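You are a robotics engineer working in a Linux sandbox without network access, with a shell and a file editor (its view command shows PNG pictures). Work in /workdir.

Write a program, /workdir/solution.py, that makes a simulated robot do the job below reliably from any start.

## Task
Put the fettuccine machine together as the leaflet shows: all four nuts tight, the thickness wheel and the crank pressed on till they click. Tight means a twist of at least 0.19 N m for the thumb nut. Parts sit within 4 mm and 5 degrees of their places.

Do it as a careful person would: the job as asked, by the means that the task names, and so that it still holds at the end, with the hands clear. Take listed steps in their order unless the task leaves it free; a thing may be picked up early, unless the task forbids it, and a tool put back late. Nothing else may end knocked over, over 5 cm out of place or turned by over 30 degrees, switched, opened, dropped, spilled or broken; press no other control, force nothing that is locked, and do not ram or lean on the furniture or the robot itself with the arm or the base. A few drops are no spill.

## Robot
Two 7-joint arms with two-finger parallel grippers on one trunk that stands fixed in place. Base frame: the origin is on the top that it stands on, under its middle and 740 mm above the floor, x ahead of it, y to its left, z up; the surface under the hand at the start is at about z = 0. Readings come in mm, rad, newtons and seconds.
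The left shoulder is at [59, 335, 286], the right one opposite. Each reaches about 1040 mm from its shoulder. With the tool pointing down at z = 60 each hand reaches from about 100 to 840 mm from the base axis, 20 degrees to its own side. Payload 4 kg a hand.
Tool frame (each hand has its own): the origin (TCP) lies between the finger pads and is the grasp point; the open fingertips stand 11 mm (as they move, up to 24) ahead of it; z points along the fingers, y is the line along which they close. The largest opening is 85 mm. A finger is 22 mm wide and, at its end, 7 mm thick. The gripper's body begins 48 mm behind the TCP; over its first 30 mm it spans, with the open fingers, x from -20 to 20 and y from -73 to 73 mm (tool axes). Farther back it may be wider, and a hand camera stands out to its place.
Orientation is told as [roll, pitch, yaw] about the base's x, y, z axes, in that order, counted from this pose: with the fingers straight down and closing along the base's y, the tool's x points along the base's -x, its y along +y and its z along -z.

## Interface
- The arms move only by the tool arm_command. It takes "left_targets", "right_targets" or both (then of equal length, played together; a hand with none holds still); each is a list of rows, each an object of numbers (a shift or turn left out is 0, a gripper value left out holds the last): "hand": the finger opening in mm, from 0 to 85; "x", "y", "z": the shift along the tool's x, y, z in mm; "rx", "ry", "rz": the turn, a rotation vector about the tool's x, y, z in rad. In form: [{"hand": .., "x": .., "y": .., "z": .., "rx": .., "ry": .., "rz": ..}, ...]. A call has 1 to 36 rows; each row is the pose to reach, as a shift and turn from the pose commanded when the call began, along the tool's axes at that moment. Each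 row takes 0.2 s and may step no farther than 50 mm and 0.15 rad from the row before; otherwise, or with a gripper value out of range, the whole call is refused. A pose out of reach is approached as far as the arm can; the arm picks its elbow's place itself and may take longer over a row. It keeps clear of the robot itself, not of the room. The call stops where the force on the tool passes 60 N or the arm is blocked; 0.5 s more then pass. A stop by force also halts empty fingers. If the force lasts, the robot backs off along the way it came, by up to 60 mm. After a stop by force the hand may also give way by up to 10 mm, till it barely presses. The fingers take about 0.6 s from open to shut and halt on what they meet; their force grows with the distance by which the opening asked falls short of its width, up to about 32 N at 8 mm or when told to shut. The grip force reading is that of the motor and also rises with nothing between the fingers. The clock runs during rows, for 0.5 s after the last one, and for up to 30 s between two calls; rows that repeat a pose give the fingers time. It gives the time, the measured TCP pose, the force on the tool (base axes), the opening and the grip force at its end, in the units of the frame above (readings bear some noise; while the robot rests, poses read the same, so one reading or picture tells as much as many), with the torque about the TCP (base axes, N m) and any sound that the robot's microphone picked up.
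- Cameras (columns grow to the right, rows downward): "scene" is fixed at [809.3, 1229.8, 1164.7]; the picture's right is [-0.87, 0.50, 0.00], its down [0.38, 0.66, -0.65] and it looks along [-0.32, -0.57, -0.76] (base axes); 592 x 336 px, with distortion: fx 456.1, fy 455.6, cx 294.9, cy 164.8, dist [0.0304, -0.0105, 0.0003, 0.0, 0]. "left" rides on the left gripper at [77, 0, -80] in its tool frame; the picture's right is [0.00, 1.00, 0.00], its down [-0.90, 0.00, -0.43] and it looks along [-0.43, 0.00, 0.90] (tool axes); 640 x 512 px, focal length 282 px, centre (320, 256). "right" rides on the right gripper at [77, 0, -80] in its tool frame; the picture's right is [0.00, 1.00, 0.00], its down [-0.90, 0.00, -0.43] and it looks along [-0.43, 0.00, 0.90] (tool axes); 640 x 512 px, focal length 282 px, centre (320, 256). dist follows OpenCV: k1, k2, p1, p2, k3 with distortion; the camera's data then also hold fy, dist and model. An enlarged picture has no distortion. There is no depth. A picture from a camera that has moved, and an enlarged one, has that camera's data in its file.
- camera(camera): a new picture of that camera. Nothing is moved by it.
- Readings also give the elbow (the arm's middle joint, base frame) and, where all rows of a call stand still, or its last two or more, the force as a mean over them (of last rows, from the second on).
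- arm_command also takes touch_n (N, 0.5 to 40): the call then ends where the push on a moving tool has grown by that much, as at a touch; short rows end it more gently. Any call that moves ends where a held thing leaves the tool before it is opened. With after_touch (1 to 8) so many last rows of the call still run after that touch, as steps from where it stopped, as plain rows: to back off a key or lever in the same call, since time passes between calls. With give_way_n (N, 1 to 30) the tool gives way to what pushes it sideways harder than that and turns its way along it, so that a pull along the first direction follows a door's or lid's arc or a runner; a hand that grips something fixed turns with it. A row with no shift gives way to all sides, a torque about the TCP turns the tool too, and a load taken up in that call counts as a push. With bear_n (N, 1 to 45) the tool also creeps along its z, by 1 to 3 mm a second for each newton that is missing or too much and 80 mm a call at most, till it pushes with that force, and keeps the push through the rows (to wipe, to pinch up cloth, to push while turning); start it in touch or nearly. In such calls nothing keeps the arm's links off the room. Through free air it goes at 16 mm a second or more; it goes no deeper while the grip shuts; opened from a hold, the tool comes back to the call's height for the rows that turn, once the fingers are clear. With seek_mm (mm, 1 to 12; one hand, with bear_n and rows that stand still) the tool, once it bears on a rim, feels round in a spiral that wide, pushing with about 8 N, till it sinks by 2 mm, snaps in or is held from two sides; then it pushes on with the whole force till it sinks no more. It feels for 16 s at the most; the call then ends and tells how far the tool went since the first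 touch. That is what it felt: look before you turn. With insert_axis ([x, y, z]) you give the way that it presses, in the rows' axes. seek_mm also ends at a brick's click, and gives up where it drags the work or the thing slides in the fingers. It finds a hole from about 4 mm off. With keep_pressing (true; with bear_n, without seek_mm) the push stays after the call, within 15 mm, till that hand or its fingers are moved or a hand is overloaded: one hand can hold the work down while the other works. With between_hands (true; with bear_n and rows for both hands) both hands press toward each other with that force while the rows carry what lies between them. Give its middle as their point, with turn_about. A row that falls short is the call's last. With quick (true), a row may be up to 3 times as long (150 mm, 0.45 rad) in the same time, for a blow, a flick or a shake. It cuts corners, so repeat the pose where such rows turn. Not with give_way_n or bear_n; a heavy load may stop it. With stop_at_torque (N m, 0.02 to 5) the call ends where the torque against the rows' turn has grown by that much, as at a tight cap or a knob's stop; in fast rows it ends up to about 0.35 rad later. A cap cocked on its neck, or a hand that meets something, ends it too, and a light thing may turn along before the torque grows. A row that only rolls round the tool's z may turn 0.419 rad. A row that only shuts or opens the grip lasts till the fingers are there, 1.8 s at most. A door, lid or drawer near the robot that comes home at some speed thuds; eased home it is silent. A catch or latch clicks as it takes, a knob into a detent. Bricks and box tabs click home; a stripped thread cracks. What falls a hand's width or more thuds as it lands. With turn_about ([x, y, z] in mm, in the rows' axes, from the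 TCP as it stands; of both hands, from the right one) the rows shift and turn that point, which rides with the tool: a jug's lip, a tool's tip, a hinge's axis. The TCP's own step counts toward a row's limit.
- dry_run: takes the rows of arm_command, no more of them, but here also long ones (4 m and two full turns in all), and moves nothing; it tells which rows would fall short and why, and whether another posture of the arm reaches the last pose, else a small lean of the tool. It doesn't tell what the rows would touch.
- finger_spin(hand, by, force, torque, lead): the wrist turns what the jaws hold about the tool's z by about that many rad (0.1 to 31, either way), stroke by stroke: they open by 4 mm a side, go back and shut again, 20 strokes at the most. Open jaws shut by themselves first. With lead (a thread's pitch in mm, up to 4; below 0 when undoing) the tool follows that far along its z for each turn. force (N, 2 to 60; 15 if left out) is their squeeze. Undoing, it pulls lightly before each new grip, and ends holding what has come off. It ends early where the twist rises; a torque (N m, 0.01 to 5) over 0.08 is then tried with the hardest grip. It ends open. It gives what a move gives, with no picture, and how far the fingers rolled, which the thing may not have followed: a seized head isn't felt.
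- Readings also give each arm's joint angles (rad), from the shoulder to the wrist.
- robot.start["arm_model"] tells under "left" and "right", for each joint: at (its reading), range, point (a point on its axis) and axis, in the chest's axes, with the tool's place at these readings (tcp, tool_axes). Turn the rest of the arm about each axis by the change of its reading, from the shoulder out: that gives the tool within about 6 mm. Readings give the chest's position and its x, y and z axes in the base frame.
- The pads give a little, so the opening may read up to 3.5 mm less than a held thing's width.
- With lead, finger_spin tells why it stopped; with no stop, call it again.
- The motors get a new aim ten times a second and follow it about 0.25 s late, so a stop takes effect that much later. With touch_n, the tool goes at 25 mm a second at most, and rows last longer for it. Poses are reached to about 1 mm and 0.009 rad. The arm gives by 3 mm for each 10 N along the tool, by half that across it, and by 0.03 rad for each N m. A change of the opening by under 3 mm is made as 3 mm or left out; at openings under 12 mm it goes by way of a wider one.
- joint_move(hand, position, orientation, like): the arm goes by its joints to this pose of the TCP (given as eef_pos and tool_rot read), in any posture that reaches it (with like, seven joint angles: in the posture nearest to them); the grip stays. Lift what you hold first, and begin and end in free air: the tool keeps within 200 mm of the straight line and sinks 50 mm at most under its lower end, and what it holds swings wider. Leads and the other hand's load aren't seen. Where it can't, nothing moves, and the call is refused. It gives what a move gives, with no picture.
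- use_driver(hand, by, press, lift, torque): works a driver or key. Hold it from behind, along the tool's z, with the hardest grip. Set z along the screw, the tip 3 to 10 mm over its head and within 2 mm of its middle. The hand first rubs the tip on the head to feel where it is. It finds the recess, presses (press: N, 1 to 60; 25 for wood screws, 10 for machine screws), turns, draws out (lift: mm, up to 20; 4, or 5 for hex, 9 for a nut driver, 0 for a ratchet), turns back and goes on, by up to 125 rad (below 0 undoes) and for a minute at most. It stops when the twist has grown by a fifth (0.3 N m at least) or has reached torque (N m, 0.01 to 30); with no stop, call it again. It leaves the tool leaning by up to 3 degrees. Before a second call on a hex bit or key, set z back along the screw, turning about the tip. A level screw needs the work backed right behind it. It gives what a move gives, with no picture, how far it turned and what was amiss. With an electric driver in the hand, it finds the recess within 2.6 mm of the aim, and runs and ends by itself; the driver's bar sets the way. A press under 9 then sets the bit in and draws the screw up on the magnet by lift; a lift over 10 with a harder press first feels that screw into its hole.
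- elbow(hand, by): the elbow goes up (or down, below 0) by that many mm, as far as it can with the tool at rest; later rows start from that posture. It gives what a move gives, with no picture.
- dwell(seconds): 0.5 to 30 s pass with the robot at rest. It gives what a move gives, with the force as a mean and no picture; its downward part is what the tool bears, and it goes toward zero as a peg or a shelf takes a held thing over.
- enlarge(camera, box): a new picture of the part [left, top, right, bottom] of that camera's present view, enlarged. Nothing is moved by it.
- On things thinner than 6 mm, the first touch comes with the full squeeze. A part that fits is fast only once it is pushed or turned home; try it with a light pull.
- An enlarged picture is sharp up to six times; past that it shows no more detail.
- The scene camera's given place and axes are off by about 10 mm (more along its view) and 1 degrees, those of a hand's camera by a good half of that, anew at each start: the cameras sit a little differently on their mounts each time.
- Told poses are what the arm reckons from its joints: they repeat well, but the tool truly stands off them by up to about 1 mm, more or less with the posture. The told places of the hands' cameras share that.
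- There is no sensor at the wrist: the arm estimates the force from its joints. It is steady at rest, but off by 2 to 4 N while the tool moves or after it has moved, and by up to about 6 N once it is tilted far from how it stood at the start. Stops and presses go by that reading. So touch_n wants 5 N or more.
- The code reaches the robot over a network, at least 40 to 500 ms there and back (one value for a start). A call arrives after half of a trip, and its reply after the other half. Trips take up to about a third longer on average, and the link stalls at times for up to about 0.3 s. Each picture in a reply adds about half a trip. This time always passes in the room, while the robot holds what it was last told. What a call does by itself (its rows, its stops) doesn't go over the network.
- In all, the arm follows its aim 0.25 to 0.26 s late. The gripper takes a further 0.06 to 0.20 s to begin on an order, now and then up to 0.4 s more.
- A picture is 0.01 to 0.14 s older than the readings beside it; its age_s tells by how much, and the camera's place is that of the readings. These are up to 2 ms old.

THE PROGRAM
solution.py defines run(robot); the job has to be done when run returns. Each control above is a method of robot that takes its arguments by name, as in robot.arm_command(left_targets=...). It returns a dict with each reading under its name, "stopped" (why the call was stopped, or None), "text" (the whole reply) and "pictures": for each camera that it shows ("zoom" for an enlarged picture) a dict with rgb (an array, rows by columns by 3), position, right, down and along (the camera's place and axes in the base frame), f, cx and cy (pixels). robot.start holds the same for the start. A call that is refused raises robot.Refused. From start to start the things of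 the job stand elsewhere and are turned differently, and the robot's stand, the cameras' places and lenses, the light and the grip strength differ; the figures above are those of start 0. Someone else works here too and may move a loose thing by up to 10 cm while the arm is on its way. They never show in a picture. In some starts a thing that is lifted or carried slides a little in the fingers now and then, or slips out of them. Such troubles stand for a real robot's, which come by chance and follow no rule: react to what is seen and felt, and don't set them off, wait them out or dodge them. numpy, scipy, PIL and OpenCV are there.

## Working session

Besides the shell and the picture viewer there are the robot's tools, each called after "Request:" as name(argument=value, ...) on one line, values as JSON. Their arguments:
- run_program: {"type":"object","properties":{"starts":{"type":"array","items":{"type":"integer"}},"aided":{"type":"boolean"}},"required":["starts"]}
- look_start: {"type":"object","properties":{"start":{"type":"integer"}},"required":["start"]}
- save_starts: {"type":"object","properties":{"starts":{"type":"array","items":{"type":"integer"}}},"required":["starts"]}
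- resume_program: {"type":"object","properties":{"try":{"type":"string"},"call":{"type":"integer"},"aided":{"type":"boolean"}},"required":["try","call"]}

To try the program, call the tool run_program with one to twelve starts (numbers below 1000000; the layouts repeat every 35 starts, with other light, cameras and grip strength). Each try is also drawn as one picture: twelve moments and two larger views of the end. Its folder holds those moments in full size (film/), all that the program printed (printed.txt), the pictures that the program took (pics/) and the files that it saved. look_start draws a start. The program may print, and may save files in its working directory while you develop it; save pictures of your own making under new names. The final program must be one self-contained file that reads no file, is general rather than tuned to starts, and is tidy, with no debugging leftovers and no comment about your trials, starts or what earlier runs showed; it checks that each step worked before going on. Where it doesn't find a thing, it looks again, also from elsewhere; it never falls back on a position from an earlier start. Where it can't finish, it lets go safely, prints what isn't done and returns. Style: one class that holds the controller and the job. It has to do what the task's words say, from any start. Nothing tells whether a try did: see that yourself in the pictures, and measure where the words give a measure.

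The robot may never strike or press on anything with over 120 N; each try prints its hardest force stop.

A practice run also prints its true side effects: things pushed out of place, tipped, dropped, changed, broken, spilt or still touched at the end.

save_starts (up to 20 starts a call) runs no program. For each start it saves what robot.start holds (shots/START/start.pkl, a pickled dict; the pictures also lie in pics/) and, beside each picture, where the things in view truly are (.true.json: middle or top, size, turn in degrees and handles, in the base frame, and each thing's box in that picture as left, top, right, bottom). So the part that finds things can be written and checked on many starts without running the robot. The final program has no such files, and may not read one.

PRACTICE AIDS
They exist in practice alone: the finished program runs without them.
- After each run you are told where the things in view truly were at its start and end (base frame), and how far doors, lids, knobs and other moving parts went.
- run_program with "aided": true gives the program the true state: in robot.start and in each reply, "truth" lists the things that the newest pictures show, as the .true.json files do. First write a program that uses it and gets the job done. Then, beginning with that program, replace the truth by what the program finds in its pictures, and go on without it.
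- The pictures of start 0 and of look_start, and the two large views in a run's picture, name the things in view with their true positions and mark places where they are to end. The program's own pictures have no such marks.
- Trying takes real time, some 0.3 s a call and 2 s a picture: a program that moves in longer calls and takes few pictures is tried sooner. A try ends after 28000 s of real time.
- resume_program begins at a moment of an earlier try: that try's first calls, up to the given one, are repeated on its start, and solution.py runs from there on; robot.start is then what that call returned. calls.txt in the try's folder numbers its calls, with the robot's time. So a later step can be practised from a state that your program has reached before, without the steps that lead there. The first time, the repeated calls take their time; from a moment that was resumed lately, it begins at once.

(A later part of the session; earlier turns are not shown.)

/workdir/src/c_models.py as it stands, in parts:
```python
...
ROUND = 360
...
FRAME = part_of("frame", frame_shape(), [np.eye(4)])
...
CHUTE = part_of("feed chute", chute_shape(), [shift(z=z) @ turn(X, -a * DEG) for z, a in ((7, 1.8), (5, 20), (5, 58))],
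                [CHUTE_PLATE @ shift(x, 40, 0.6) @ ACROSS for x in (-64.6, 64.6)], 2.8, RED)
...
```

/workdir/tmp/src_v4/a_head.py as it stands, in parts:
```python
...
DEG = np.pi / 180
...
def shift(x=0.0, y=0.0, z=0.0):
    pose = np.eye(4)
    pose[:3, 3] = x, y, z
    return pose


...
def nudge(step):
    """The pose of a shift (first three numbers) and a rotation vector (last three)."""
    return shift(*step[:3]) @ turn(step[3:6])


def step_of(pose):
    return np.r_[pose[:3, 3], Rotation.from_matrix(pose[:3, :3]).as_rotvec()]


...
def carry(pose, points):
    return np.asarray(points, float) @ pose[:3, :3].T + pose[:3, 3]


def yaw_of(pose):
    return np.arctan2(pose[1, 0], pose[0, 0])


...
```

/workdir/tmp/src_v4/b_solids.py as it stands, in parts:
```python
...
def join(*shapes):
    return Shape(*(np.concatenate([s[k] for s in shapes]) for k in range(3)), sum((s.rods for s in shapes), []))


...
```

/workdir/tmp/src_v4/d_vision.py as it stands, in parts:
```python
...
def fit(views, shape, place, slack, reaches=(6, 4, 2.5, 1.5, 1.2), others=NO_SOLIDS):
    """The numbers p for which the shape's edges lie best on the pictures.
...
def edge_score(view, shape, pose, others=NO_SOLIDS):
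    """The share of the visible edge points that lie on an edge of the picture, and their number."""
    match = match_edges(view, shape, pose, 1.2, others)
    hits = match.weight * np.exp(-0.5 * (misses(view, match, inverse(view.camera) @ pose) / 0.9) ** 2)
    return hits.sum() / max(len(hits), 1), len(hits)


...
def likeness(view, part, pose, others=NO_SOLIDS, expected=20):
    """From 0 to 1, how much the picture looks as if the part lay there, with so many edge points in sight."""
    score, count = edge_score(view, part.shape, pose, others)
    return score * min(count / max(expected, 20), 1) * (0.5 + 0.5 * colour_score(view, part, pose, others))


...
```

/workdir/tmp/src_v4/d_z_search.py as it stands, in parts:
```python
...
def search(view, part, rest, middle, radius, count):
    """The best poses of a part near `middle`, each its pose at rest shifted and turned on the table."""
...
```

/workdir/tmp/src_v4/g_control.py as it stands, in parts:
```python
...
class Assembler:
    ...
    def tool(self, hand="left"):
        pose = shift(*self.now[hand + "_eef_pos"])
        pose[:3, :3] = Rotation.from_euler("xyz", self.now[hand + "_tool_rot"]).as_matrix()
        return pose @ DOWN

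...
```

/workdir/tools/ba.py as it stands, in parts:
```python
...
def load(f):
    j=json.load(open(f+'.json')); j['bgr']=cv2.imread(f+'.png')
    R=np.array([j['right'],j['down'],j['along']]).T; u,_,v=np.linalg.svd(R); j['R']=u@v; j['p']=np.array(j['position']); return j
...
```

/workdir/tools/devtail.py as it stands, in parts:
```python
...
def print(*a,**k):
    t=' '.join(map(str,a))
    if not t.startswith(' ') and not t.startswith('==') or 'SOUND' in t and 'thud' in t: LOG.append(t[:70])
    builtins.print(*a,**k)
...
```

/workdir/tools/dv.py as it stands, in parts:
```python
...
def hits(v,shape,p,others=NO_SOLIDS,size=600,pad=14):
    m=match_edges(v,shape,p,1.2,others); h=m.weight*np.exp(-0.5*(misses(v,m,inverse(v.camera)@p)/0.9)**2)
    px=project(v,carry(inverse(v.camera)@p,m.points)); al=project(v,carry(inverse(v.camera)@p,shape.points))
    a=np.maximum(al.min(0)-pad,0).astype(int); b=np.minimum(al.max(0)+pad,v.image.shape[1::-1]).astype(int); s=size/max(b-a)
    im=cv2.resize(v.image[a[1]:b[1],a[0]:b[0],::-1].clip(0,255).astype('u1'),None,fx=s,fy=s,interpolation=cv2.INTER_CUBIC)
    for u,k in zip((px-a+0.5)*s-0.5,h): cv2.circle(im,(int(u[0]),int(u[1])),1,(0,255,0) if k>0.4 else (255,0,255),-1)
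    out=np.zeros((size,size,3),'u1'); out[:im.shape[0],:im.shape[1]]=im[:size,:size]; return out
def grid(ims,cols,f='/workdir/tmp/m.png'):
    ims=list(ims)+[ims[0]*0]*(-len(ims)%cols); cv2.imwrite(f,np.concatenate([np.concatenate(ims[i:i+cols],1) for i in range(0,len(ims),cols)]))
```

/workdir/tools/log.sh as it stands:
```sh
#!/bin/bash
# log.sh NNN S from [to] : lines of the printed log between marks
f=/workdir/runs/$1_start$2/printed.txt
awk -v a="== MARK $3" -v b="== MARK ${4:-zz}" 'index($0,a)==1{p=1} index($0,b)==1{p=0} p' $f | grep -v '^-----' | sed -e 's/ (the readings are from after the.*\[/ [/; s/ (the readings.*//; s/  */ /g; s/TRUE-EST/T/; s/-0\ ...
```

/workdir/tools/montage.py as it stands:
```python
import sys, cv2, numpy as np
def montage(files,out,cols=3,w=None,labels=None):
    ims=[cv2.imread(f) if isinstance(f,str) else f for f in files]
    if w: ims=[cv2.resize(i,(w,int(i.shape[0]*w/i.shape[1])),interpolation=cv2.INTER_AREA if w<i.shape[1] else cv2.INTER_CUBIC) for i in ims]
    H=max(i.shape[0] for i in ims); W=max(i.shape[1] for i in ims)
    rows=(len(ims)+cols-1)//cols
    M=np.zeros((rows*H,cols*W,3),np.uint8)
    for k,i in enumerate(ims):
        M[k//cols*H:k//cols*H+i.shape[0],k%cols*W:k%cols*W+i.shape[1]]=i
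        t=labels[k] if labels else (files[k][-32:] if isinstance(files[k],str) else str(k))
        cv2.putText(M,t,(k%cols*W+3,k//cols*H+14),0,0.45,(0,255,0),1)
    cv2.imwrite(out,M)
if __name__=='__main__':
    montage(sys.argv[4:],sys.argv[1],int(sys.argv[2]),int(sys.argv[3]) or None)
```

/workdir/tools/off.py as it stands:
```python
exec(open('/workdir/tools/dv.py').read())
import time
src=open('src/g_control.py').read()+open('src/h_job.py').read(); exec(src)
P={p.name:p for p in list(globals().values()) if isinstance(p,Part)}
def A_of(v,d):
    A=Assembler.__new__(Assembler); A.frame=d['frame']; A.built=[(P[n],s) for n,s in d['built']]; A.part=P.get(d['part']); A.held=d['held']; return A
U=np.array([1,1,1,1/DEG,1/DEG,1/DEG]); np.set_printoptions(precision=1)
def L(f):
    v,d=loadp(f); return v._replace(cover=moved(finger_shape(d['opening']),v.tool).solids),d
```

View /workdir/tmp/m.png

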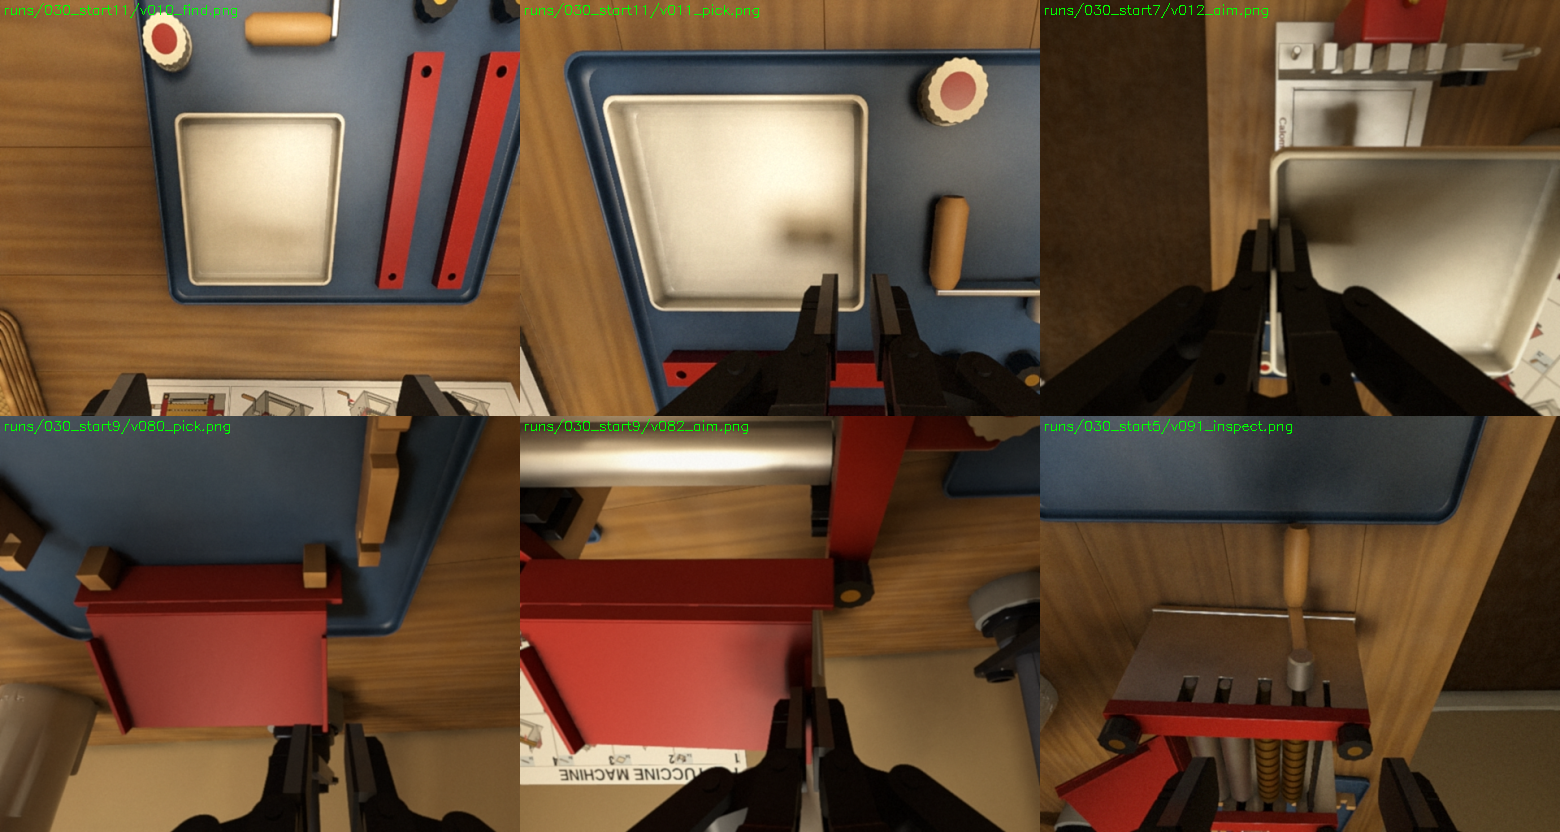

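```bash
cd /workdir; ls -l --time-style=full-iso runs/030_start4 | head -8; ls -ld --time-style=full-iso runs/02[5-9]* runs/030* | awk '{print $7,$9}' | cut -c1-8,19-; python3 - <<'E'
import pickle,glob,numpy as np
exec(open('tools/off.py').read())
for f in sorted(glob.glob('runs/0[23][0-9]_start*/state_00.pkl')):
    s=pickle.load(open(f,'rb')); print(f, step_of(s['mount'])*U)
E
head -20 runs/030_start11/printed.txt | cut -c1-150
```

```text
total 44940
-rw-r--r-- 1 agent agent   14904 1970-01-01 00:00:00.000000000 +0000 calls.txt
drwxr-xr-x 2 agent agent    4096 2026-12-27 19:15:26.196019633 +0000 film
-rw-r--r-- 1 agent agent 1397966 1970-01-01 00:00:00.000000000 +0000 film.png
drwxr-xr-x 2 agent agent   12288 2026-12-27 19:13:59.482720262 +0000 pics
-rw-r--r-- 1 agent agent   12288 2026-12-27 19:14:09.344023085 +0000 printed.txt
-rw-r--r-- 1 agent agent   64374 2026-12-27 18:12:15.729788223 +0000 solution.py
-rw-r--r-- 1 agent agent    3030 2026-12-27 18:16:24.996266925 +0000 state_00.pkl
13:55:15 runs/025_start1
14:54:26 runs/025_start2
13:53:40 runs/025_start3
13:44:33 runs/025_start4
16:18:52 runs/026_start0
16:20:59 runs/026_start10
16:20:55 runs/026_start3
15:57:06 runs/026_start5
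15:06:36 runs/026_start6
15:17:17 runs/026_start7
16:19:38 runs/026_start8
15:14:52 runs/026_start9
17:42:51 runs/027_start8
17:56:05 runs/028_start8
18:01:23 runs/029_start8
18:17:22 runs/030_start11
19:15:26 runs/030_start4
19:14:03 runs/030_start5
18:26:14 runs/030_start6
18:20:24 runs/030_start7
19:11:18 runs/030_start9
runs/024_start0/state_00.pkl [-1.7  2.4 10.8 -0.3  0.   0.2]
runs/024_start1/state_00.pkl [ 2.6  0.8  1.3  0.2 -0.5  0.1]
runs/025_start1/state_00.pkl [ 2.9  0.8  1.3  0.2 -0.5  0.1]
runs/025_start2/state_00.pkl [-0.6  0.3 -0.7  0.2 -0.  -0.2]
runs/025_start3/state_00.pkl [ 6.7 -1.7 -9.2  0.1 -0.4 -0.1]
runs/025_start4/state_00.pkl [-3.3 -0.8  5.1  0.3 -0.4  0.4]
runs/026_start0/state_00.pkl [-1.6  2.6 10.6 -0.3  0.   0.3]
runs/026_start10/state_00.pkl [ 0.5 -0.4 17.9 -0.1 -0.6 -0.1]
runs/026_start3/state_00.pkl [ 6.  -2.  -9.2  0.1 -0.3 -0.3]
runs/026_start5/state_00.pkl [ 1.5  5.4 -6.1  0.2 -0.3 -0.2]
runs/026_start7/state_00.pkl [ 0.2 -0.1 -0.6 -0.5 -0.  -0.3]
runs/026_start8/state_00.pkl [  2.4  -2.2 -12.7   0.4  -0.1   0.1]
runs/026_start9/state_00.pkl [-1.5 -2.   7.2  0.2  0.2  0.4]
runs/030_start11/state_00.pkl [ 0.4  4.2 -0.7  0.3 -0.3 -0.1]
runs/030_start4/state_00.pkl [-3.2 -0.7  5.2  0.3 -0.4  0.4]
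runs/030_start5/state_00.pkl [ 1.3  5.4 -6.1  0.2 -0.3 -0.2]
runs/030_start6/state_00.pkl [-1.6  2.5  1.8  0.5  0.2 -0.8]
runs/030_start7/state_00.pkl [ 0.2  0.1 -0.8 -0.5 -0.1 -0.1]
runs/030_start9/state_00.pkl [-1.2 -2.3  7.3  0.2  0.1  0.4]
  v001 found frame [286.7 285. ] 173.6
  v007 found frame [311.1 282.3] 129.1
  v008 found frame [311.2 292.6] 98.5
  v009 found frame [321.4 302.8] 94.2
== MARK 00 flour dish call 52 t 144.1
  v010 spot flour dish 0.95 [184.4 667.7   5.2] [ 0.  0. 90.] TRUE-EST [ 5.6  4.3 -1. ] tilt 0
       hover [-0.  -0.   0.1  0.   0.   0. ] z 5.3 ['0.95', '0.16']
flour dish: it is no longer where it was
  v012 spot flour dish 0.80 [181.6 667.7   5.8] [ 0.   0.  90.1] TRUE-EST [ 8.4  4.3 -1.6] tilt 0
       hover [ 0.1 -0.2  1.3  0.   0.   0. ] z 7.1 ['0.71', '0.34']
flour dish: it is no longer where it was
  v014 spot flour dish 0.86 [184.3 667.6   5.6] [ 0.  0. 90.] TRUE-EST [ 5.7  4.4 -1.4] tilt 0
       hover [ 0.7 -0.8  5.  -0.  -0.  -0. ] z 10.6 ['0.62', '0.29']
flour dish: it is no longer where it was
FAILED fourth find
======================================================================================================================================================
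flour dish: it is no longer where it was | flour dish: it is no longer where it was | flour dish: it is no longer where it was | FAILED fourth find
```

```bash
cd /workdir
ls runs/030_start11/*.png | head -8; python3 - <<'E'
exec(open('tools/off.py').read())
vs=[L('runs/030_start11/v%03d'%k) for k in (1,2,3,4)]
views=[v for v,d in vs]; frame=vs[1][1]['frame']; print(frame[:2,3], yaw_of(frame)/DEG)
print([t for t in vs[1][1]['truth'] if 'frame' in t['name']])
for reaches in ((14, 10, 7, 5, 3, 2, 1.5, 1.2),(24,20,14, 10, 7, 5, 3, 2, 1.5, 1.2)):
    p = fit(views, FRAME.shape, lambda p, k: (views[k].camera @ nudge(p[6:]), frame @ nudge(p[:6])),
                [8, 8, 0.3, 1e-4, 1e-4, 0.05, 6, 6, 8, 0.012, 0.012, 0.012], reaches)
    F=frame@nudge(p[:6]); print(p[:6]*U,p[6:]*U,F[:2,3],[round(edge_score(v._replace(camera=v.camera@nudge(p[6:])),FRAME.shape,F)[0],2) for v in views])
    if len(reaches)==8: ims=[hits(v._replace(camera=v.camera@nudge(p[6:])),FRAME.shape,F,size=500) for v in views]
grid(ims,2)
E
```

```text
runs/030_start11/film.png
runs/030_start11/v001_find_frame.png
runs/030_start11/v002_calibrate.png
runs/030_start11/v003_calibrate.png
runs/030_start11/v004_calibrate.png
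runs/030_start11/v005_survey.png
runs/030_start11/v006_survey.png
runs/030_start11/v007_find_frame.png
[286.7 285. ] 173.63841835134346
[{'name': 'pasta machine frame', 'centre': [311.0, 289.0, 75.0], 'size': [238.0, 190.0, 150.0], 'yaw': 174.0, 'tilt': 0, 'foot_top_z': [0.0, 150.0]}]
[ 2.2 -1.5 -0.1  0.   0.   0. ] [ 0.4  4.2 -0.7  0.3 -0.3 -0.1] [284.7 286.8] [np.float64(0.72), np.float64(0.26), np.float64(0.69), np.float64(0.24)]
[-2.9 -6.5  0.1  0.   0.   0.3] [-3.6 -1.6 -1.8  0.2 -0.3 -0.4] [290.3 291.1] [np.float64(0.72), np.float64(0.7), np.float64(0.69), np.float64(0.63)]
```

```bash
cd /workdir; for r in 026_start0 026_start3 026_start8 026_start10 030_start4; do echo $r; tools/log.sh ${r:0:3} ${r#*start} 13 14 | grep -E 'hand|feel|hover|inspect'; done; python3 - <<'E'
exec(open('tools/off.py').read())
ims=[]
for f in ('runs/030_start9/v081','runs/030_start9/v085','runs/030_start5/v080'):
    v,d=L(f); t=[t for t in d['truth'] if 'chute' in t['name']][0]; print(t)
    ims.append(hits(v,CHUTE.shape,v.tool@d['held0'],size=520))
    best=[]
    for dz in (0,3,6):
      for rx in (-4,0,4):
        for ry in (-4,0,4):
            s=np.array([0,0,dz,rx*DEG,ry*DEG,0])
            pl=lambda p:v.tool@shift(z=18)@nudge(p+s)@shift(z=-18)@d['held0']
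            p=fit([v],CHUTE.shape,lambda p,_:(v.camera,pl(p)),[2,.5,3,.06,.06,.04],(6,4,2.5,1.5,1.2))
            c=carry(pl(p),(CHUTE.shape.points.min(0)+CHUTE.shape.points.max(0))/2)
            best.append((likeness(v,CHUTE,pl(p)),(p+s)*U,t['centre']-c,pl(p)))
    best.sort(key=lambda b:-b[0])
    for b in best[:27:5]: print('%.2f'%b[0],b[1],b[2])
    ims.append(hits(v,CHUTE.shape,best[0][3],size=520))
grid(ims[0::2]+ims[1::2],3)
E
```

```text
026_start0
 hover [0 -0.1 0.2 0 0 -0.1] z 6.6 ['0.68', '0.62']
 v081 hand 0.50 [-1.4 1.6 -0.3 -0.4 1.1 0.6] T [-1. 0.4 0.7] tilt 1 NOM [-2.3 0.4 1.7]
 v082 hand 0.70 [-0.2 0.1 -0.2 0 0.2 0.1] T [-0.6 0.1 0.3] tilt 0 NOM [-1.7 0.8 2.1]
 v083 inspect feed chute 0.84 [ 0.1 -0.2 1.2 -1.7 0.2 0 ] T [-2.2 0.6 0.4] tilt 2
026_start3
 hover [ 0 0 0.4 0 0 -0.1] z 6.6 ['0.72', '0.68']
 v086 hand 0.62 [-0.7 1.1 -0.7 0 0.6 1. ] T [0.3 0.2 0 ] tilt 1 NOM [-0.2 0.4 1. ]
 v087 hand 0.64 [-0.3 0 -0.2 0 0.2 0 ] T [0.4 0.3 0.2] tilt 1 NOM [-0.1 0.5 1. ]
 [585] feel left 1.5 aim [-2.0, -1.9, 1.0]
 v088 inspect feed chute 0.84 [-0.5 0 1.1 -1.4 0.1 0.1] T [-0.7 0 0.6] tilt 2
026_start8
 hover [ 0.1 0.1 0.4 0 0 0.1] z 6.5 ['0.69', '0.65']
 v086 hand 0.53 [-0.8 1.9 -2.6 -0.4 0.4 0.1] T [1.3 0.2 1.4] tilt 1 NOM [0.2 0.3 1.6]
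 v087 hand 0.71 [ 0.4 0.1 0.3 0 -0.2 0.1] T [ 0.7 -0.7 0.8] tilt 1 NOM [-0.2 1.1 2.3]
 v088 inspect feed chute 0.82 [ 0.3 0 0.9 -1.5 0.1 0.1] T [-1.8 0.5 0.5] tilt 2
026_start10
 hover [ 0.1 0 -0.2 0 0 0 ] z 6.5 ['0.66', '0.53']
 v083 hand 0.50 [-1.5 0.4 -0.2 -1.1 1. 0.3] T [ 0 0 1.] tilt 1 NOM [-1.1 0.9 0.7]
 v084 hand 0.77 [-0.3 0 -0.3 0 0.2 0 ] T [-0.1 0.3 0.3] tilt 0 NOM [-0.6 0.8 1.4]
 v085 inspect feed chute 0.83 [-1.1 -0.3 1.1 -1.8 0 0 ] T [-2.3 -1.1 0.4] tilt 2
030_start4
 hover [0 0 -0.3 0 0 -0.1] z 6.6 ['0.59', '0.56']
 v085 hand 0.77 [-1.1 -0.8 -0.3 -1. 1.2 0.2] T [ 0.3 -0.2 0.7] tilt 1 NOM [ 0.3 0.5 -0.1]
 v086 hand 0.51 [-1.4 2.4 -4.9 1.6 1.5 0.3] T [-1. -0.5 -0.4] tilt 2 NOM [1.6 1. 4.8]
 v087 inspect feed chute 0.81 [-1.6 -0.3 1.7 -1.8 0.2 0 ] T [-0.8 -0.9 0.7] tilt 2
{'name': 'feed chute', 'centre': [254.0, 346.0, 213.0], 'size': [150.0, 59.0, 90.0], 'yaw': 84.0, 'tilt': 2, 'foot_top_z': [165.0, 261.0]}
0.72 [-0.3 -0.3  1.8 -2.9  0.2 -0. ] [-0.3 -0.6  0.4]
0.58 [-0.  -0.2  0.9 -4.1  0.  -0.4] [ 0.2 -0.2  0.6]
0.52 [-0.5 -0.2  2.5 -3.4  0.6 -0.2] [ 0.7 -0.5  1.1]
0.44 [-0.  -0.   3.1  1.9 -1.   0.4] [-3.4 -1.4 -2.1]
0.42 [ 0.3 -0.1  2.1  2.9 -1.3  0.5] [-5.1 -1.5 -3.5]
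0.39 [ 0.1 -0.1  1.2  3.2 -0.4  0.6] [-6.  -1.4 -4.5]
{'name': 'feed chute', 'centre': [254.0, 343.0, 211.0], 'size': [150.0, 59.0, 90.0], 'yaw': 86.0, 'tilt': 5, 'foot_top_z': [159.0, 263.0]}
0.72 [-0.9 -0.2  2.  -4.9  2.1 -0.1] [-0.2 -1.3  0.2]
0.71 [-1.  -0.2  2.4 -4.8  2.2 -0. ] [-0.  -1.4  0.3]
0.45 [ 1.  -0.3 -2.9 -1.7 -1.4  0.5] [-6.4 -1.7 -4.9]
0.41 [ 1.3 -0.2 -3.6 -1.3 -1.9  0.5] [-7.2 -1.6 -5.5]
0.39 [-1.4  0.   6.   3.2  2.5  0.9] [-4.3 -3.  -3.5]
0.36 [ 0.4 -0.   1.6  3.5 -0.8  0.9] [-7.6 -2.7 -6. ]
{'name': 'feed chute', 'centre': [255.0, 339.0, 211.0], 'size': [150.0, 59.0, 90.0], 'yaw': 89.0, 'tilt': 3, 'foot_top_z': [163.0, 260.0]}
0.76 [-0.2  0.   1.7 -2.9  0.4  0.2] [ 1.   0.2 -0.5]
0.74 [-0.5  0.1  3.2 -2.2  0.5  0.3] [ 1.6  0.  -0.1]
0.51 [ 1.   0.2 -1.9 -0.7 -2.2  0.7] [-3.4 -0.  -4.1]
0.45 [-0.2  0.1  1.8  0.3  0.7  0.4] [-1.6 -0.7 -3. ]
0.44 [ 1.3  0.2 -0.7  4.  -2.5  0.8] [-6.5 -1.1 -6.9]
0.40 [ 0.8  0.3  1.5  3.4 -2.6  1. ] [-4.3 -1.  -4.9]
```

```bash
cd /workdir; python3 - <<'E'
import glob,re,collections,numpy as np
S=collections.defaultdict(list)
for f in sorted(glob.glob('runs/026*/printed.txt')+glob.glob('runs/030*/printed.txt')):
    part=None
    for l in open(f):
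        m=re.match(r'== MARK \d+ (.*) call',l)
        if m: part=m.group(1)
        m=re.search(r'v\d+ (spot|hand|inspect)[a-z ]* (\d\.\d\d)',l)
        if m:
            t=re.search(r'TRUE-EST \[(.*?)\]',l); e=np.linalg.norm(np.array(t.group(1).split(),float)) if t else -1
            S[m.group(1),part,'ok' if e<(7 if m.group(1)=='spot' else 4) else 'BAD'].append(float(m.group(2)))
        m=re.search(r"hover.*\['(.*)', '(.*)'\]",l)
        if m: S['hover',part,''].append(float(m.group(2)))
for k in sorted(S): v=np.sort(S[k]); print(k,len(v),v[:5],np.median(v).round(2),v[-1])
E
python3 - <<'E'
import json,glob
for n in range(35):
    f=glob.glob('/workdir/shots/%d/pics/*scene*.true.json'%n)
    T=json.load(open(f[0])); T=T if isinstance(T,list) else T.get('things',T)
    o=[]
    for t in T:
        nm=t['name']
        if any(k in nm for k in('chute','dish','crank','wheel','frame')) or ('bar' in nm and not any('bar' in x for x in o)):
            c=t.get('centre') or t.get('middle'); o.append('%s %d,%d,%d y%d t%s'%(nm.split()[-1][:5],*c,t.get('yaw',0),t.get('tilt')))
    print(n,' | '.join(o))
E
```

```text
('hand', 'bearing bar', 'ok') 32 [0.6  0.6  0.62 0.65 0.68] 0.73 0.85
('hand', 'comb', 'ok') 18 [0.58 0.6  0.6  0.6  0.64] 0.7 0.76
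('hand', 'crank', 'ok') 12 [0.43 0.44 0.45 0.45 0.51] 0.55 0.72
('hand', 'feed chute', 'BAD') 7 [0.32 0.36 0.4  0.41 0.42] 0.41 0.46
('hand', 'feed chute', 'ok') 11 [0.42 0.5  0.5  0.51 0.53] 0.62 0.77
('hand', 'flour dish', 'BAD') 19 [0.25 0.26 0.27 0.28 0.29] 0.51 0.6
('hand', 'flour dish', 'ok') 50 [0.26 0.35 0.35 0.37 0.4 ] 0.52 0.75
('hand', 'long grooved roller', 'ok') 18 [0.45 0.46 0.48 0.5  0.5 ] 0.52 0.63
('hand', 'short grooved roller', 'ok') 18 [0.41 0.41 0.42 0.43 0.45] 0.52 0.61
('hand', 'smooth roller', 'ok') 36 [0.41 0.43 0.44 0.47 0.48] 0.57 0.7
('hand', 'thickness wheel', 'ok') 16 [0.37 0.38 0.38 0.43 0.51] 0.58 0.64
('hand', 'thumb nut', 'BAD') 6 [0.28 0.34 0.36 0.38 0.47] 0.37 0.49
('hand', 'thumb nut', 'ok') 56 [0.24 0.29 0.32 0.32 0.32] 0.45 0.59
('hover', 'bearing bar', '') 18 [0.05 0.49 0.52 0.58 0.66] 0.72 0.87
('hover', 'comb', '') 9 [0.54 0.62 0.64 0.65 0.65] 0.65 0.74
('hover', 'crank', '') 13 [0.03 0.03 0.16 0.2  0.21] 0.25 0.74
('hover', 'feed chute', '') 7 [0.53 0.56 0.56 0.58 0.62] 0.58 0.68
('hover', 'flour dish', '') 17 [0.06 0.16 0.22 0.29 0.34] 0.77 0.91
('hover', 'long grooved roller', '') 9 [0.62 0.63 0.63 0.68 0.69] 0.69 0.77
('hover', 'short grooved roller', '') 9 [0.53 0.55 0.62 0.65 0.67] 0.67 0.76
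('hover', 'smooth roller', '') 18 [0.43 0.45 0.56 0.57 0.57] 0.6 0.68
('hover', 'thickness wheel', '') 10 [0.56 0.64 0.65 0.7  0.74] 0.74 0.83
('hover', 'thumb nut', '') 31 [0.45 0.48 0.48 0.48 0.5 ] 0.57 0.7
('inspect', 'bearing bar', 'ok') 16 [0.71 0.72 0.72 0.73 0.76] 0.79 0.86
('inspect', 'comb', 'ok') 9 [0.58 0.58 0.6  0.61 0.61] 0.61 0.67
('inspect', 'crank', 'BAD') 4 [0.23 0.27 0.36 0.46] 0.32 0.46
('inspect', 'crank', 'ok') 3 [0.34 0.38 0.57] 0.38 0.57
('inspect', 'feed chute', 'ok') 6 [0.68 0.81 0.82 0.83 0.84] 0.82 0.84
('inspect', 'flour dish', 'ok') 9 [0.7  0.7  0.71 0.73 0.74] 0.74 0.8
('inspect', 'long grooved roller', 'ok') 9 [0.49 0.51 0.51 0.63 0.65] 0.65 0.7
('inspect', 'short grooved roller', 'ok') 9 [0.49 0.49 0.5  0.58 0.65] 0.65 0.67
('inspect', 'smooth roller', 'ok') 18 [0.57 0.58 0.58 0.59 0.6 ] 0.64 0.74
('inspect', 'thickness wheel', 'ok') 7 [0.8  0.8  0.84 0.86 0.86] 0.86 0.86
('inspect', 'thumb nut', 'BAD') 31 [0.11 0.7  0.72 0.73 0.74] 0.8 0.84
('inspect', 'thumb nut', 'ok') 30 [0.74 0.74 0.74 0.74 0.75] 0.82 0.86
('spot', 'bearing bar', 'ok') 20 [0.77 0.78 0.78 0.79 0.81] 0.85 0.91
('spot', 'comb', 'ok') 9 [0.47 0.48 0.49 0.5  0.5 ] 0.5 0.61
('spot', 'crank', 'BAD') 11 [0.42 0.43 0.43 0.45 0.47] 0.48 0.53
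('spot', 'crank', 'ok') 8 [0.64 0.67 0.67 0.68 0.71] 0.7 0.76
('spot', 'feed chute', 'BAD') 7 [0.   0.   0.   0.27 0.27] 0.27 0.29
('spot', 'feed chute', 'ok') 7 [0.51 0.55 0.6  0.67 0.68] 0.67 0.72
('spot', 'flour dish', 'BAD') 5 [0.4  0.41 0.8  0.86 0.95] 0.8 0.95
('spot', 'flour dish', 'ok') 12 [0.85 0.87 0.89 0.9  0.9 ] 0.92 0.96
('spot', 'long grooved roller', 'BAD') 1 [0.31] 0.31 0.31
('spot', 'long grooved roller', 'ok') 10 [0.34 0.36 0.38 0.44 0.53] 0.55 0.64
('spot', 'short grooved roller', 'ok') 9 [0.46 0.49 0.53 0.6  0.6 ] 0.6 0.67
('spot', 'smooth roller', 'ok') 19 [0.45 0.45 0.5  0.5  0.51] 0.58 0.67
('spot', 'thickness wheel', 'ok') 7 [0.84 0.87 0.91 0.92 0.92] 0.92 0.95
('spot', 'thumb nut', 'BAD') 2 [0.41 0.41] 0.41 0.41
('spot', 'thumb nut', 'ok') 31 [0.46 0.58 0.58 0.63 0.63] 0.76 0.86
0 frame 342,351,75 y159 t0 | chute 229,33,51 y88 t2 | dish 293,703,13 y99 t0 | bar 307,545,11 y90 t0 | wheel 457,767,14 y90 t0 | crank 448,690,14 y180 t90
1 frame 375,344,75 y105 t0 | chute 211,22,51 y84 t2 | dish 290,722,13 y90 t0 | bar 307,545,11 y90 t0 | wheel 278,839,10 y-96 t0 | crank 448,690,14 y180 t90
2 frame 392,327,75 y-173 t0 | chute 219,5,51 y92 t2 | dish 290,722,13 y90 t0 | bar 307,545,11 y90 t0 | wheel 386,839,10 y82 t0 | crank 448,690,14 y180 t90
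3 frame 368,341,75 y-11 t0 | chute 234,13,51 y90 t2 | dish 290,722,13 y90 t0 | bar 307,545,11 y90 t0 | wheel 440,770,14 y34 t0 | crank 448,690,14 y180 t90
4 frame 313,305,75 y-88 t0 | chute 194,-15,51 y81 t2 | dish 240,672,13 y90 t0 | bar 257,495,11 y90 t0 | wheel 366,726,14 y-11 t0 | crank 398,640,14 y180 t90
5 frame 416,339,75 y70 t0 | chute 215,20,51 y81 t2 | dish 294,722,13 y89 t0 | bar 308,544,11 y89 t0 | wheel 438,788,14 y-138 t0 | crank 452,687,14 y179 t90
6 frame 270,247,75 y-65 t0 | chute 127,-75,51 y90 t2 | dish 190,622,13 y90 t0 | bar 207,445,11 y90 t0 | wheel 377,688,14 y-84 t0 | crank 348,590,14 y180 t90
7 frame 290,289,75 y-174 t0 | chute 189,-12,51 y82 t2 | dish 247,650,13 y-174 t0 | bar 257,495,11 y90 t0 | wheel 420,715,14 y90 t0 | crank 398,640,14 y180 t90
8 frame 340,343,75 y-12 t0 | chute 211,26,51 y89 t2 | dish 290,722,13 y90 t0 | bar 307,545,11 y90 t0 | wheel 494,833,10 y127 t0 | crank 448,690,14 y180 t90
9 frame 379,338,75 y32 t0 | chute 217,13,51 y83 t2 | dish 272,696,13 y-88 t0 | bar 307,545,11 y90 t0 | wheel 334,834,10 y-72 t0 | crank 448,690,14 y180 t90
10 frame 266,337,75 y113 t0 | chute 126,13,51 y83 t2 | dish 179,712,13 y-172 t0 | bar 207,545,11 y90 t0 | wheel 370,765,14 y90 t0 | crank 348,690,14 y180 t90
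11 frame 311,289,75 y174 t0 | chute 141,-38,51 y92 t2 | dish 190,672,13 y90 t0 | bar 207,495,11 y90 t0 | wheel 305,738,14 y74 t0 | crank 348,640,14 y180 t90
12 frame 363,366,75 y-16 t0 | chute 230,16,51 y91 t2 | dish 276,726,13 y-94 t0 | bar 307,545,11 y90 t0 | wheel 445,869,10 y-36 t0 | crank 448,690,14 y180 t90
13 frame 332,386,75 y-4 t0 | chute 259,82,30 y-86 t29 | dish 290,722,13 y90 t0 | bar 307,545,11 y90 t0 | wheel 375,834,10 y123 t0 | crank 448,690,14 y180 t90
14 frame 297,340,75 y126 t0 | chute 136,14,51 y88 t2 | dish 190,722,13 y90 t0 | bar 207,545,11 y90 t0 | wheel 279,839,10 y86 t0 | crank 348,690,14 y180 t90
15 frame 271,342,75 y165 t0 | chute 241,47,51 y76 t2 | dish 290,722,13 y90 t0 | bar 307,545,11 y90 t0 | wheel 484,779,14 y102 t0 | crank 448,690,14 y180 t90
16 frame 351,347,75 y173 t0 | chute 241,5,51 y98 t2 | dish 290,722,13 y90 t0 | bar 307,545,11 y90 t0 | wheel 439,832,10 y120 t0 | crank 448,690,14 y180 t90
17 frame 390,340,75 y-110 t0 | chute 213,7,51 y90 t2 | dish 287,723,13 y91 t0 | bar 307,546,11 y91 t0 | wheel 393,775,14 y-173 t0 | crank 446,693,14 y-179 t90
18 frame 326,376,75 y13 t0 | chute 232,37,51 y81 t2 | dish 290,722,13 y90 t0 | bar 307,545,11 y90 t0 | wheel 407,775,14 y46 t0 | crank 448,690,14 y180 t90
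19 frame 435,350,75 y-106 t0 | chute 210,25,51 y92 t2 | dish 290,722,13 y90 t0 | bar 307,545,11 y90 t0 | wheel 511,830,10 y156 t0 | crank 448,690,14 y180 t90
20 frame 365,297,75 y72 t0 | chute 180,-21,51 y78 t2 | dish 240,671,13 y89 t0 | bar 255,494,11 y89 t0 | wheel 388,718,14 y53 t0 | crank 398,637,14 y179 t90
21 frame 318,288,75 y17 t0 | chute 182,40,51 y84 t3 | dish 240,672,13 y90 t0 | bar 257,495,11 y90 t0 | wheel 385,721,14 y-106 t0 | crank 398,640,14 y180 t90
22 frame 257,283,75 y-9 t0 | chute 140,-31,51 y83 t2 | dish 190,672,13 y90 t0 | bar 207,495,11 y90 t0 | wheel 325,733,14 y58 t0 | crank 348,640,14 y180 t90
23 frame 424,329,75 y81 t0 | chute 224,23,51 y76 t2 | dish 290,722,13 y90 t0 | bar 307,545,11 y90 t0 | wheel 470,765,14 y90 t0 | crank 448,690,14 y180 t90
24 frame 332,331,75 y169 t0 | chute 125,44,51 y83 t2 | dish 190,722,13 y90 t0 | bar 207,545,11 y90 t0 | wheel 391,837,10 y88 t0 | crank 348,690,14 y180 t90
25 frame 387,328,75 y-26 t0 | chute 220,11,51 y87 t2 | dish 290,722,13 y90 t0 | bar 307,545,11 y90 t0 | wheel 443,790,14 y-5 t0 | crank 448,690,14 y180 t90
26 frame 289,232,75 y14 t0 | chute 138,-70,51 y90 t2 | dish 190,622,13 y90 t0 | bar 207,445,11 y90 t0 | wheel 333,672,14 y-125 t0 | crank 348,590,14 y180 t90
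27 frame 292,293,75 y-46 t0 | chute 195,-31,51 y79 t2 | dish 240,672,13 y90 t0 | bar 257,495,11 y90 t0 | wheel 344,726,14 y-163 t0 | crank 398,640,14 y180 t90
28 frame 316,338,75 y-40 t0 | chute 228,6,51 y90 t2 | dish 290,722,13 y90 t0 | bar 307,545,11 y90 t0 | wheel 404,838,10 y-102 t0 | crank 448,690,14 y180 t90
29 frame 362,345,75 y-32 t0 | chute 217,26,51 y89 t2 | dish 290,722,13 y90 t0 | bar 307,545,11 y90 t0 | wheel 321,840,10 y133 t0 | crank 448,690,14 y180 t90
30 frame 289,300,75 y111 t0 | chute 117,-37,51 y92 t2 | dish 190,672,13 y90 t0 | bar 207,495,11 y90 t0 | wheel 203,788,10 y-62 t0 | crank 348,640,14 y180 t90
31 frame 370,342,75 y98 t0 | chute 216,41,51 y85 t2 | dish 290,722,13 y90 t0 | bar 307,545,11 y90 t0 | wheel 433,789,14 y121 t0 | crank 448,690,14 y180 t90
32 frame 343,340,75 y-21 t0 | chute 175,14,6 y82 t58 | dish 290,722,13 y90 t0 | bar 307,545,11 y90 t0 | wheel 272,837,10 y2 t0 | crank 448,690,14 y180 t90
33 frame 347,343,75 y-127 t0 | chute 233,13,51 y89 t2 | dish 290,722,13 y90 t0 | bar 307,564,11 y91 t0 | wheel 440,789,14 y141 t0 | crank 448,690,14 y180 t90
34 frame 319,296,75 y-146 t0 | chute 193,11,50 y88 t3 | dish 240,672,13 y90 t0 | bar 257,495,11 y90 t0 | wheel 364,717,14 y107 t0 | crank 398,640,14 y180 t90
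```

```bash
cd /workdir; ls runs/009_start13 runs/009_start32 | head -30; python3 tools/montage.py tmp/m.png 3 520 runs/009_start13/r[012].png runs/009_start32/r[012].png; ls -l --time-style=+%T runs/030_start4/state* | awk '{print $6}' | tr '\n' ' '; grep MARK runs/030_start4/printed.txt | awk '{print $NF}' | tr '\n' ' '
```

```text
runs/009_start13:
calls.txt
film
film.png
pics
printed.txt
r0.json
r0.png
r1.json
r1.png
r2.json
r2.png
solution.py

runs/009_start32:
calls.txt
film
film.png
pics
printed.txt
r0.json
r0.png
r1.json
r1.png
r2.json
r2.png
solution.py
18:16:24 18:18:10 18:19:42 18:21:13 18:22:52 18:24:28 18:25:56 18:27:34 18:28:45 18:39:16 18:49:30 18:58:28 19:07:02 19:09:53 19:11:17 191.3 271.5 341.0 407.4 479.5 552.3 622.6 715.9 781.0 1109.1 1474.9 1788.8 2140.8 2278.6 2348.9 
```

View /workdir/tmp/m.png

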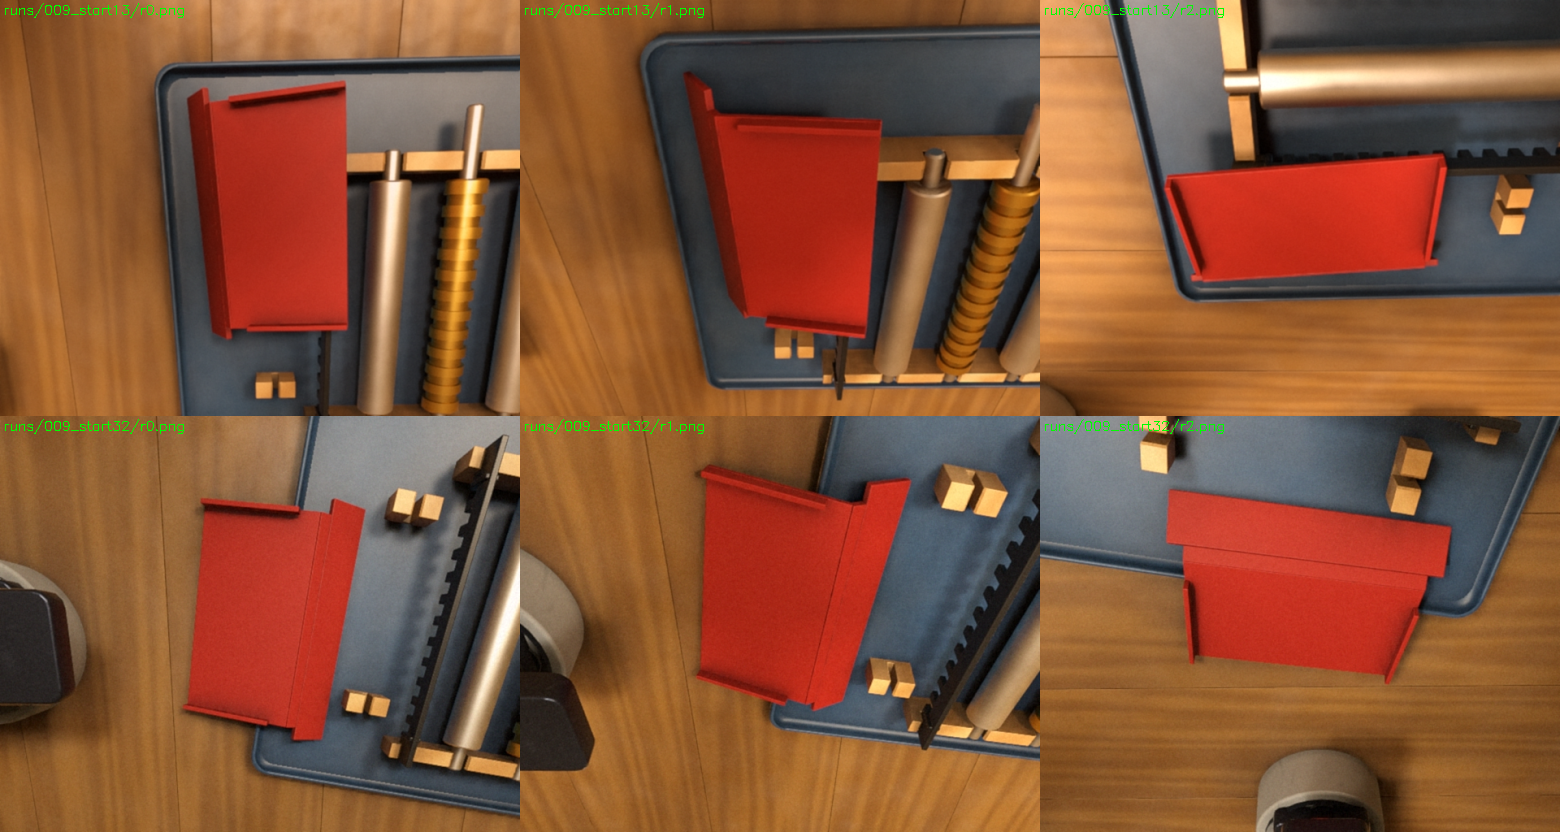

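```bash
cd /workdir; tools/log.sh 030 4 09 10; awk '$2>1100 && $2<1480' runs/030_start4/calls.txt | awk '{d=$2-p; p=$2; if(d>5) printf "%s:%s(%.0f) ",$1,$4,d}'; echo; cat > tmp/t1.py <<'E'
exec(open('tools/off.py').read())
import collections
# false alarms / detection of a grip shifted along tool x
R=collections.defaultdict(list)
for f in sorted(glob.glob('runs/030_start[459]/v*_aim.pkl')+glob.glob('runs/030_start7/v012*.pkl'))[::2]:
    v,d=L(f[:-8]); part=P[d['part']]
    if part.symmetry[1]==ROUND or part is CHUTE: continue
    taken=d['held0']; count=edge_score(v,part.shape,v.tool@taken)[1]; t=time.time()
    def tried(x):
        p=fit([v],part.shape,lambda p,_:(v.camera,v.tool@shift(x)@nudge(p)@taken),[2.5,.5,1,.01,.015,.01],(4,2.5,1.5))
        return likeness(v,part,v.tool@shift(x)@nudge(p)@taken,expected=count),x+p[0]
    r=[tried(x) for x in np.arange(-60,61,6)]
    near=max(s for s,x in r if abs(x)<6); far=max((s,x) for s,x in r if abs(x)>=6)
    print(f[9:-8],part.name[:12],'near %.2f far %.2f at %.0f'%(near,*far),'t %.1f'%(time.time()-t),' '.join('%2.0f'%(100*s) for s,x in r))
E
python3 tmp/t1.py
```

```text
== MARK 09 thumb nut call 359 t 1109.1
 v057 spot thumb nut 0.78 [432.6 549.6 2.7] [0 0 0.] T [-0.6 0.4 1.6] tilt 0
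 hover [ 0.2 -0.2 1.2 0 0 0 ] z 3.9 ['0.78', '0.59']
 v059 hand 0.58 [-0.1 0.1 -0.7 0 0 0 ] T [-0.4 -0.9 0.3] tilt 1 NOM [1. 0.5 0.4]
 v060 hand 0.43 [0 0.3 -0.3 -0.1 0 0 ] T [-0.4 -0.3 0.3] tilt 1 NOM [ 0.3 0.7 0 ]
 v061 frame True [-1.3 0 0.2 0 ]
 v061 inspect thumb nut 0.81 [ 0.4 0.8 4. -0.4 0.2 0 ] T [0.4 1.5 5.7] tilt 0
 [399] STOP finger_spin the twist at the wrist rose to the torque asked for [261.7 406. 165.6]
 tighten False [179.0] [156.0] calls 8
 v062 inspect thumb nut 0.84 [ 0.6 0.5 0.2 -0.1 0.2 0 ] T [-0.2 1.6 -0.4] tilt 0
 [410] STOP finger_spin the twist at the wrist rose to the torque asked for [262.2 406.2 168.2]
 tighten True [156.0] [133.0] calls 6
358:finger_spin(1107) 366:arm_command(6) 368:joint_move(10) 377:joint_move(14) 390:joint_move(6) 394:joint_move(6) 397:finger_spin(71) 398:finger_spin(61) 399:finger_spin(53) 407:joint_move(6) 410:finger_spin(60) 
start4/v013 flour dish near 0.72 far 0.43 at 6 t 0.4 10 12 15 16 19 20 21 21 29 40 72 43 36 34 37 32 30 30 30 30 29
start4/v018 smooth rolle near 0.62 far 0.48 at 6 t 0.4 29 33 36 35 38 36 35 40 41 45 62 48 44 42 40 37 34 32 30 27 25
start4/v023 smooth rolle near 0.63 far 0.48 at 6 t 0.4 29 32 34 34 36 37 33 40 37 42 63 48 42 39 37 34 32 30 25 24 23
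start4/v028 short groove near 0.56 far 0.49 at -13 t 1.3 18 22 26 30 36 36 44 41 49 48 56 45 34 20 22 20 19 20 21 21 17
start4/v033 long grooved near 0.57 far 0.49 at 7 t 1.4 31 32 23 25 26 26 41 40 49 49 57 49 49 39 24 19 18 19 19 21 15
start4/v038 comb near 0.74 far 0.64 at 12 t 0.6 41 43 46 50 50 53 57 59 61 66 74 71 64 61 63 61 52 52 50 49 47
start4/v043 bearing bar near 0.77 far 0.65 at 7 t 0.3 37 37 36 39 43 45 50 55 55 65 77 65 59 58 53 51 49 44 43 40 38
start4/v048 bearing bar near 0.75 far 0.59 at 12 t 0.3 37 40 43 46 49 52 56 58 59 61 75 64 59 53 50 47 45 42 39 37 35
start4/v090 crank near 0.62 far 0.49 at 23 t 0.4 11 10 14 16 14 23 29 30 33 39 62 42 43 47 49 42 36 36 35 23 21
start5/v011 flour dish near 0.56 far 0.38 at 6 t 0.4 14 14 11 18 20 22 22 28 34 41 56 38 30 26 20 17 17 18 17 16 17
start5/v016 smooth rolle near 0.64 far 0.43 at 6 t 0.4 26 28 31 32 32 34 34 40 42 47 64 43 40 36 35 32 31 28 26 23 23
start5/v021 smooth rolle near 0.61 far 0.40 at -12 t 0.4 28 28 29 30 32 33 32 38 40 44 61 43 39 35 33 30 28 26 23 21 21
start5/v026 short groove near 0.53 far 0.47 at -13 t 1.3 27 29 33 25 21 25 27 29 47 47 53 42 44 35 35 20 17 16 16 15 12
start5/v031 long grooved near 0.55 far 0.49 at -14 t 1.3 30 33 20 23 23 25 38 39 49 48 55 47 47 38 39 17 18 17 17 16 15
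start5/v036 comb near 0.64 far 0.58 at 12 t 0.5 47 46 47 45 45 46 47 49 53 59 64 60 58 57 57 40 37 34 32 31 30
start5/v041 bearing bar near 0.73 far 0.56 at -7 t 0.3 34 36 38 38 40 45 46 48 54 56 73 56 51 48 46 44 42 38 38 36 34
start5/v046 bearing bar near 0.76 far 0.61 at -7 t 0.3 38 39 41 43 45 49 52 55 59 61 76 60 57 52 50 48 46 43 41 39 35
start5/v089 crank near 0.56 far 0.39 at -10 t 0.4 18 25 23 24 26 25 28 36 39 40 56 40 33 25 24 19 18 18 14  9  8
start7/v012 flour dish near 0.27 far 0.43 at -34 t 0.4 18 18 19 26 43 43 35 26 28 33 27 20 24 17 12 11 10 11 10 10  9
start9/v012 flour dish near 0.58 far 0.35 at 18 t 0.3 17 17 18 18 15 16 17 19 20 33 58 35 25 35 25 19 16 15 16 15 16
start9/v017 smooth rolle near 0.48 far 0.32 at -17 t 0.4 14 15 17 20 21 23 25 32 29 32 48 39 30 29 29 29 28 27 26 25 22
start9/v022 smooth rolle near 0.42 far 0.30 at -18 t 0.4 14 15 16 19 20 22 22 30 28 28 42 33 25 25 24 24 24 23 22 21 19
start9/v027 short groove near 0.46 far 0.42 at -13 t 1.2 28 30 31 30 17 34 38 35 42 40 46 37 39 31 35 21 17 14 14 14 12
start9/v033 long grooved near 0.49 far 0.43 at -6 t 1.3 27 29 31 22 25 26 26 38 43 43 49 41 41 33 32 15 15 14 13 16 11
start9/v038 comb near 0.69 far 0.63 at 6 t 0.6 38 42 38 42 43 50 54 58 59 63 69 63 62 60 54 52 47 47 44 44 41
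start9/v043 bearing bar near 0.72 far 0.58 at 6 t 0.3 35 38 39 42 42 44 46 48 53 56 72 58 53 52 47 45 43 41 38 37 34
start9/v048 bearing bar near 0.73 far 0.56 at -7 t 0.3 34 39 42 41 42 44 46 48 52 56 73 59 53 51 49 47 45 43 39 37 34
```

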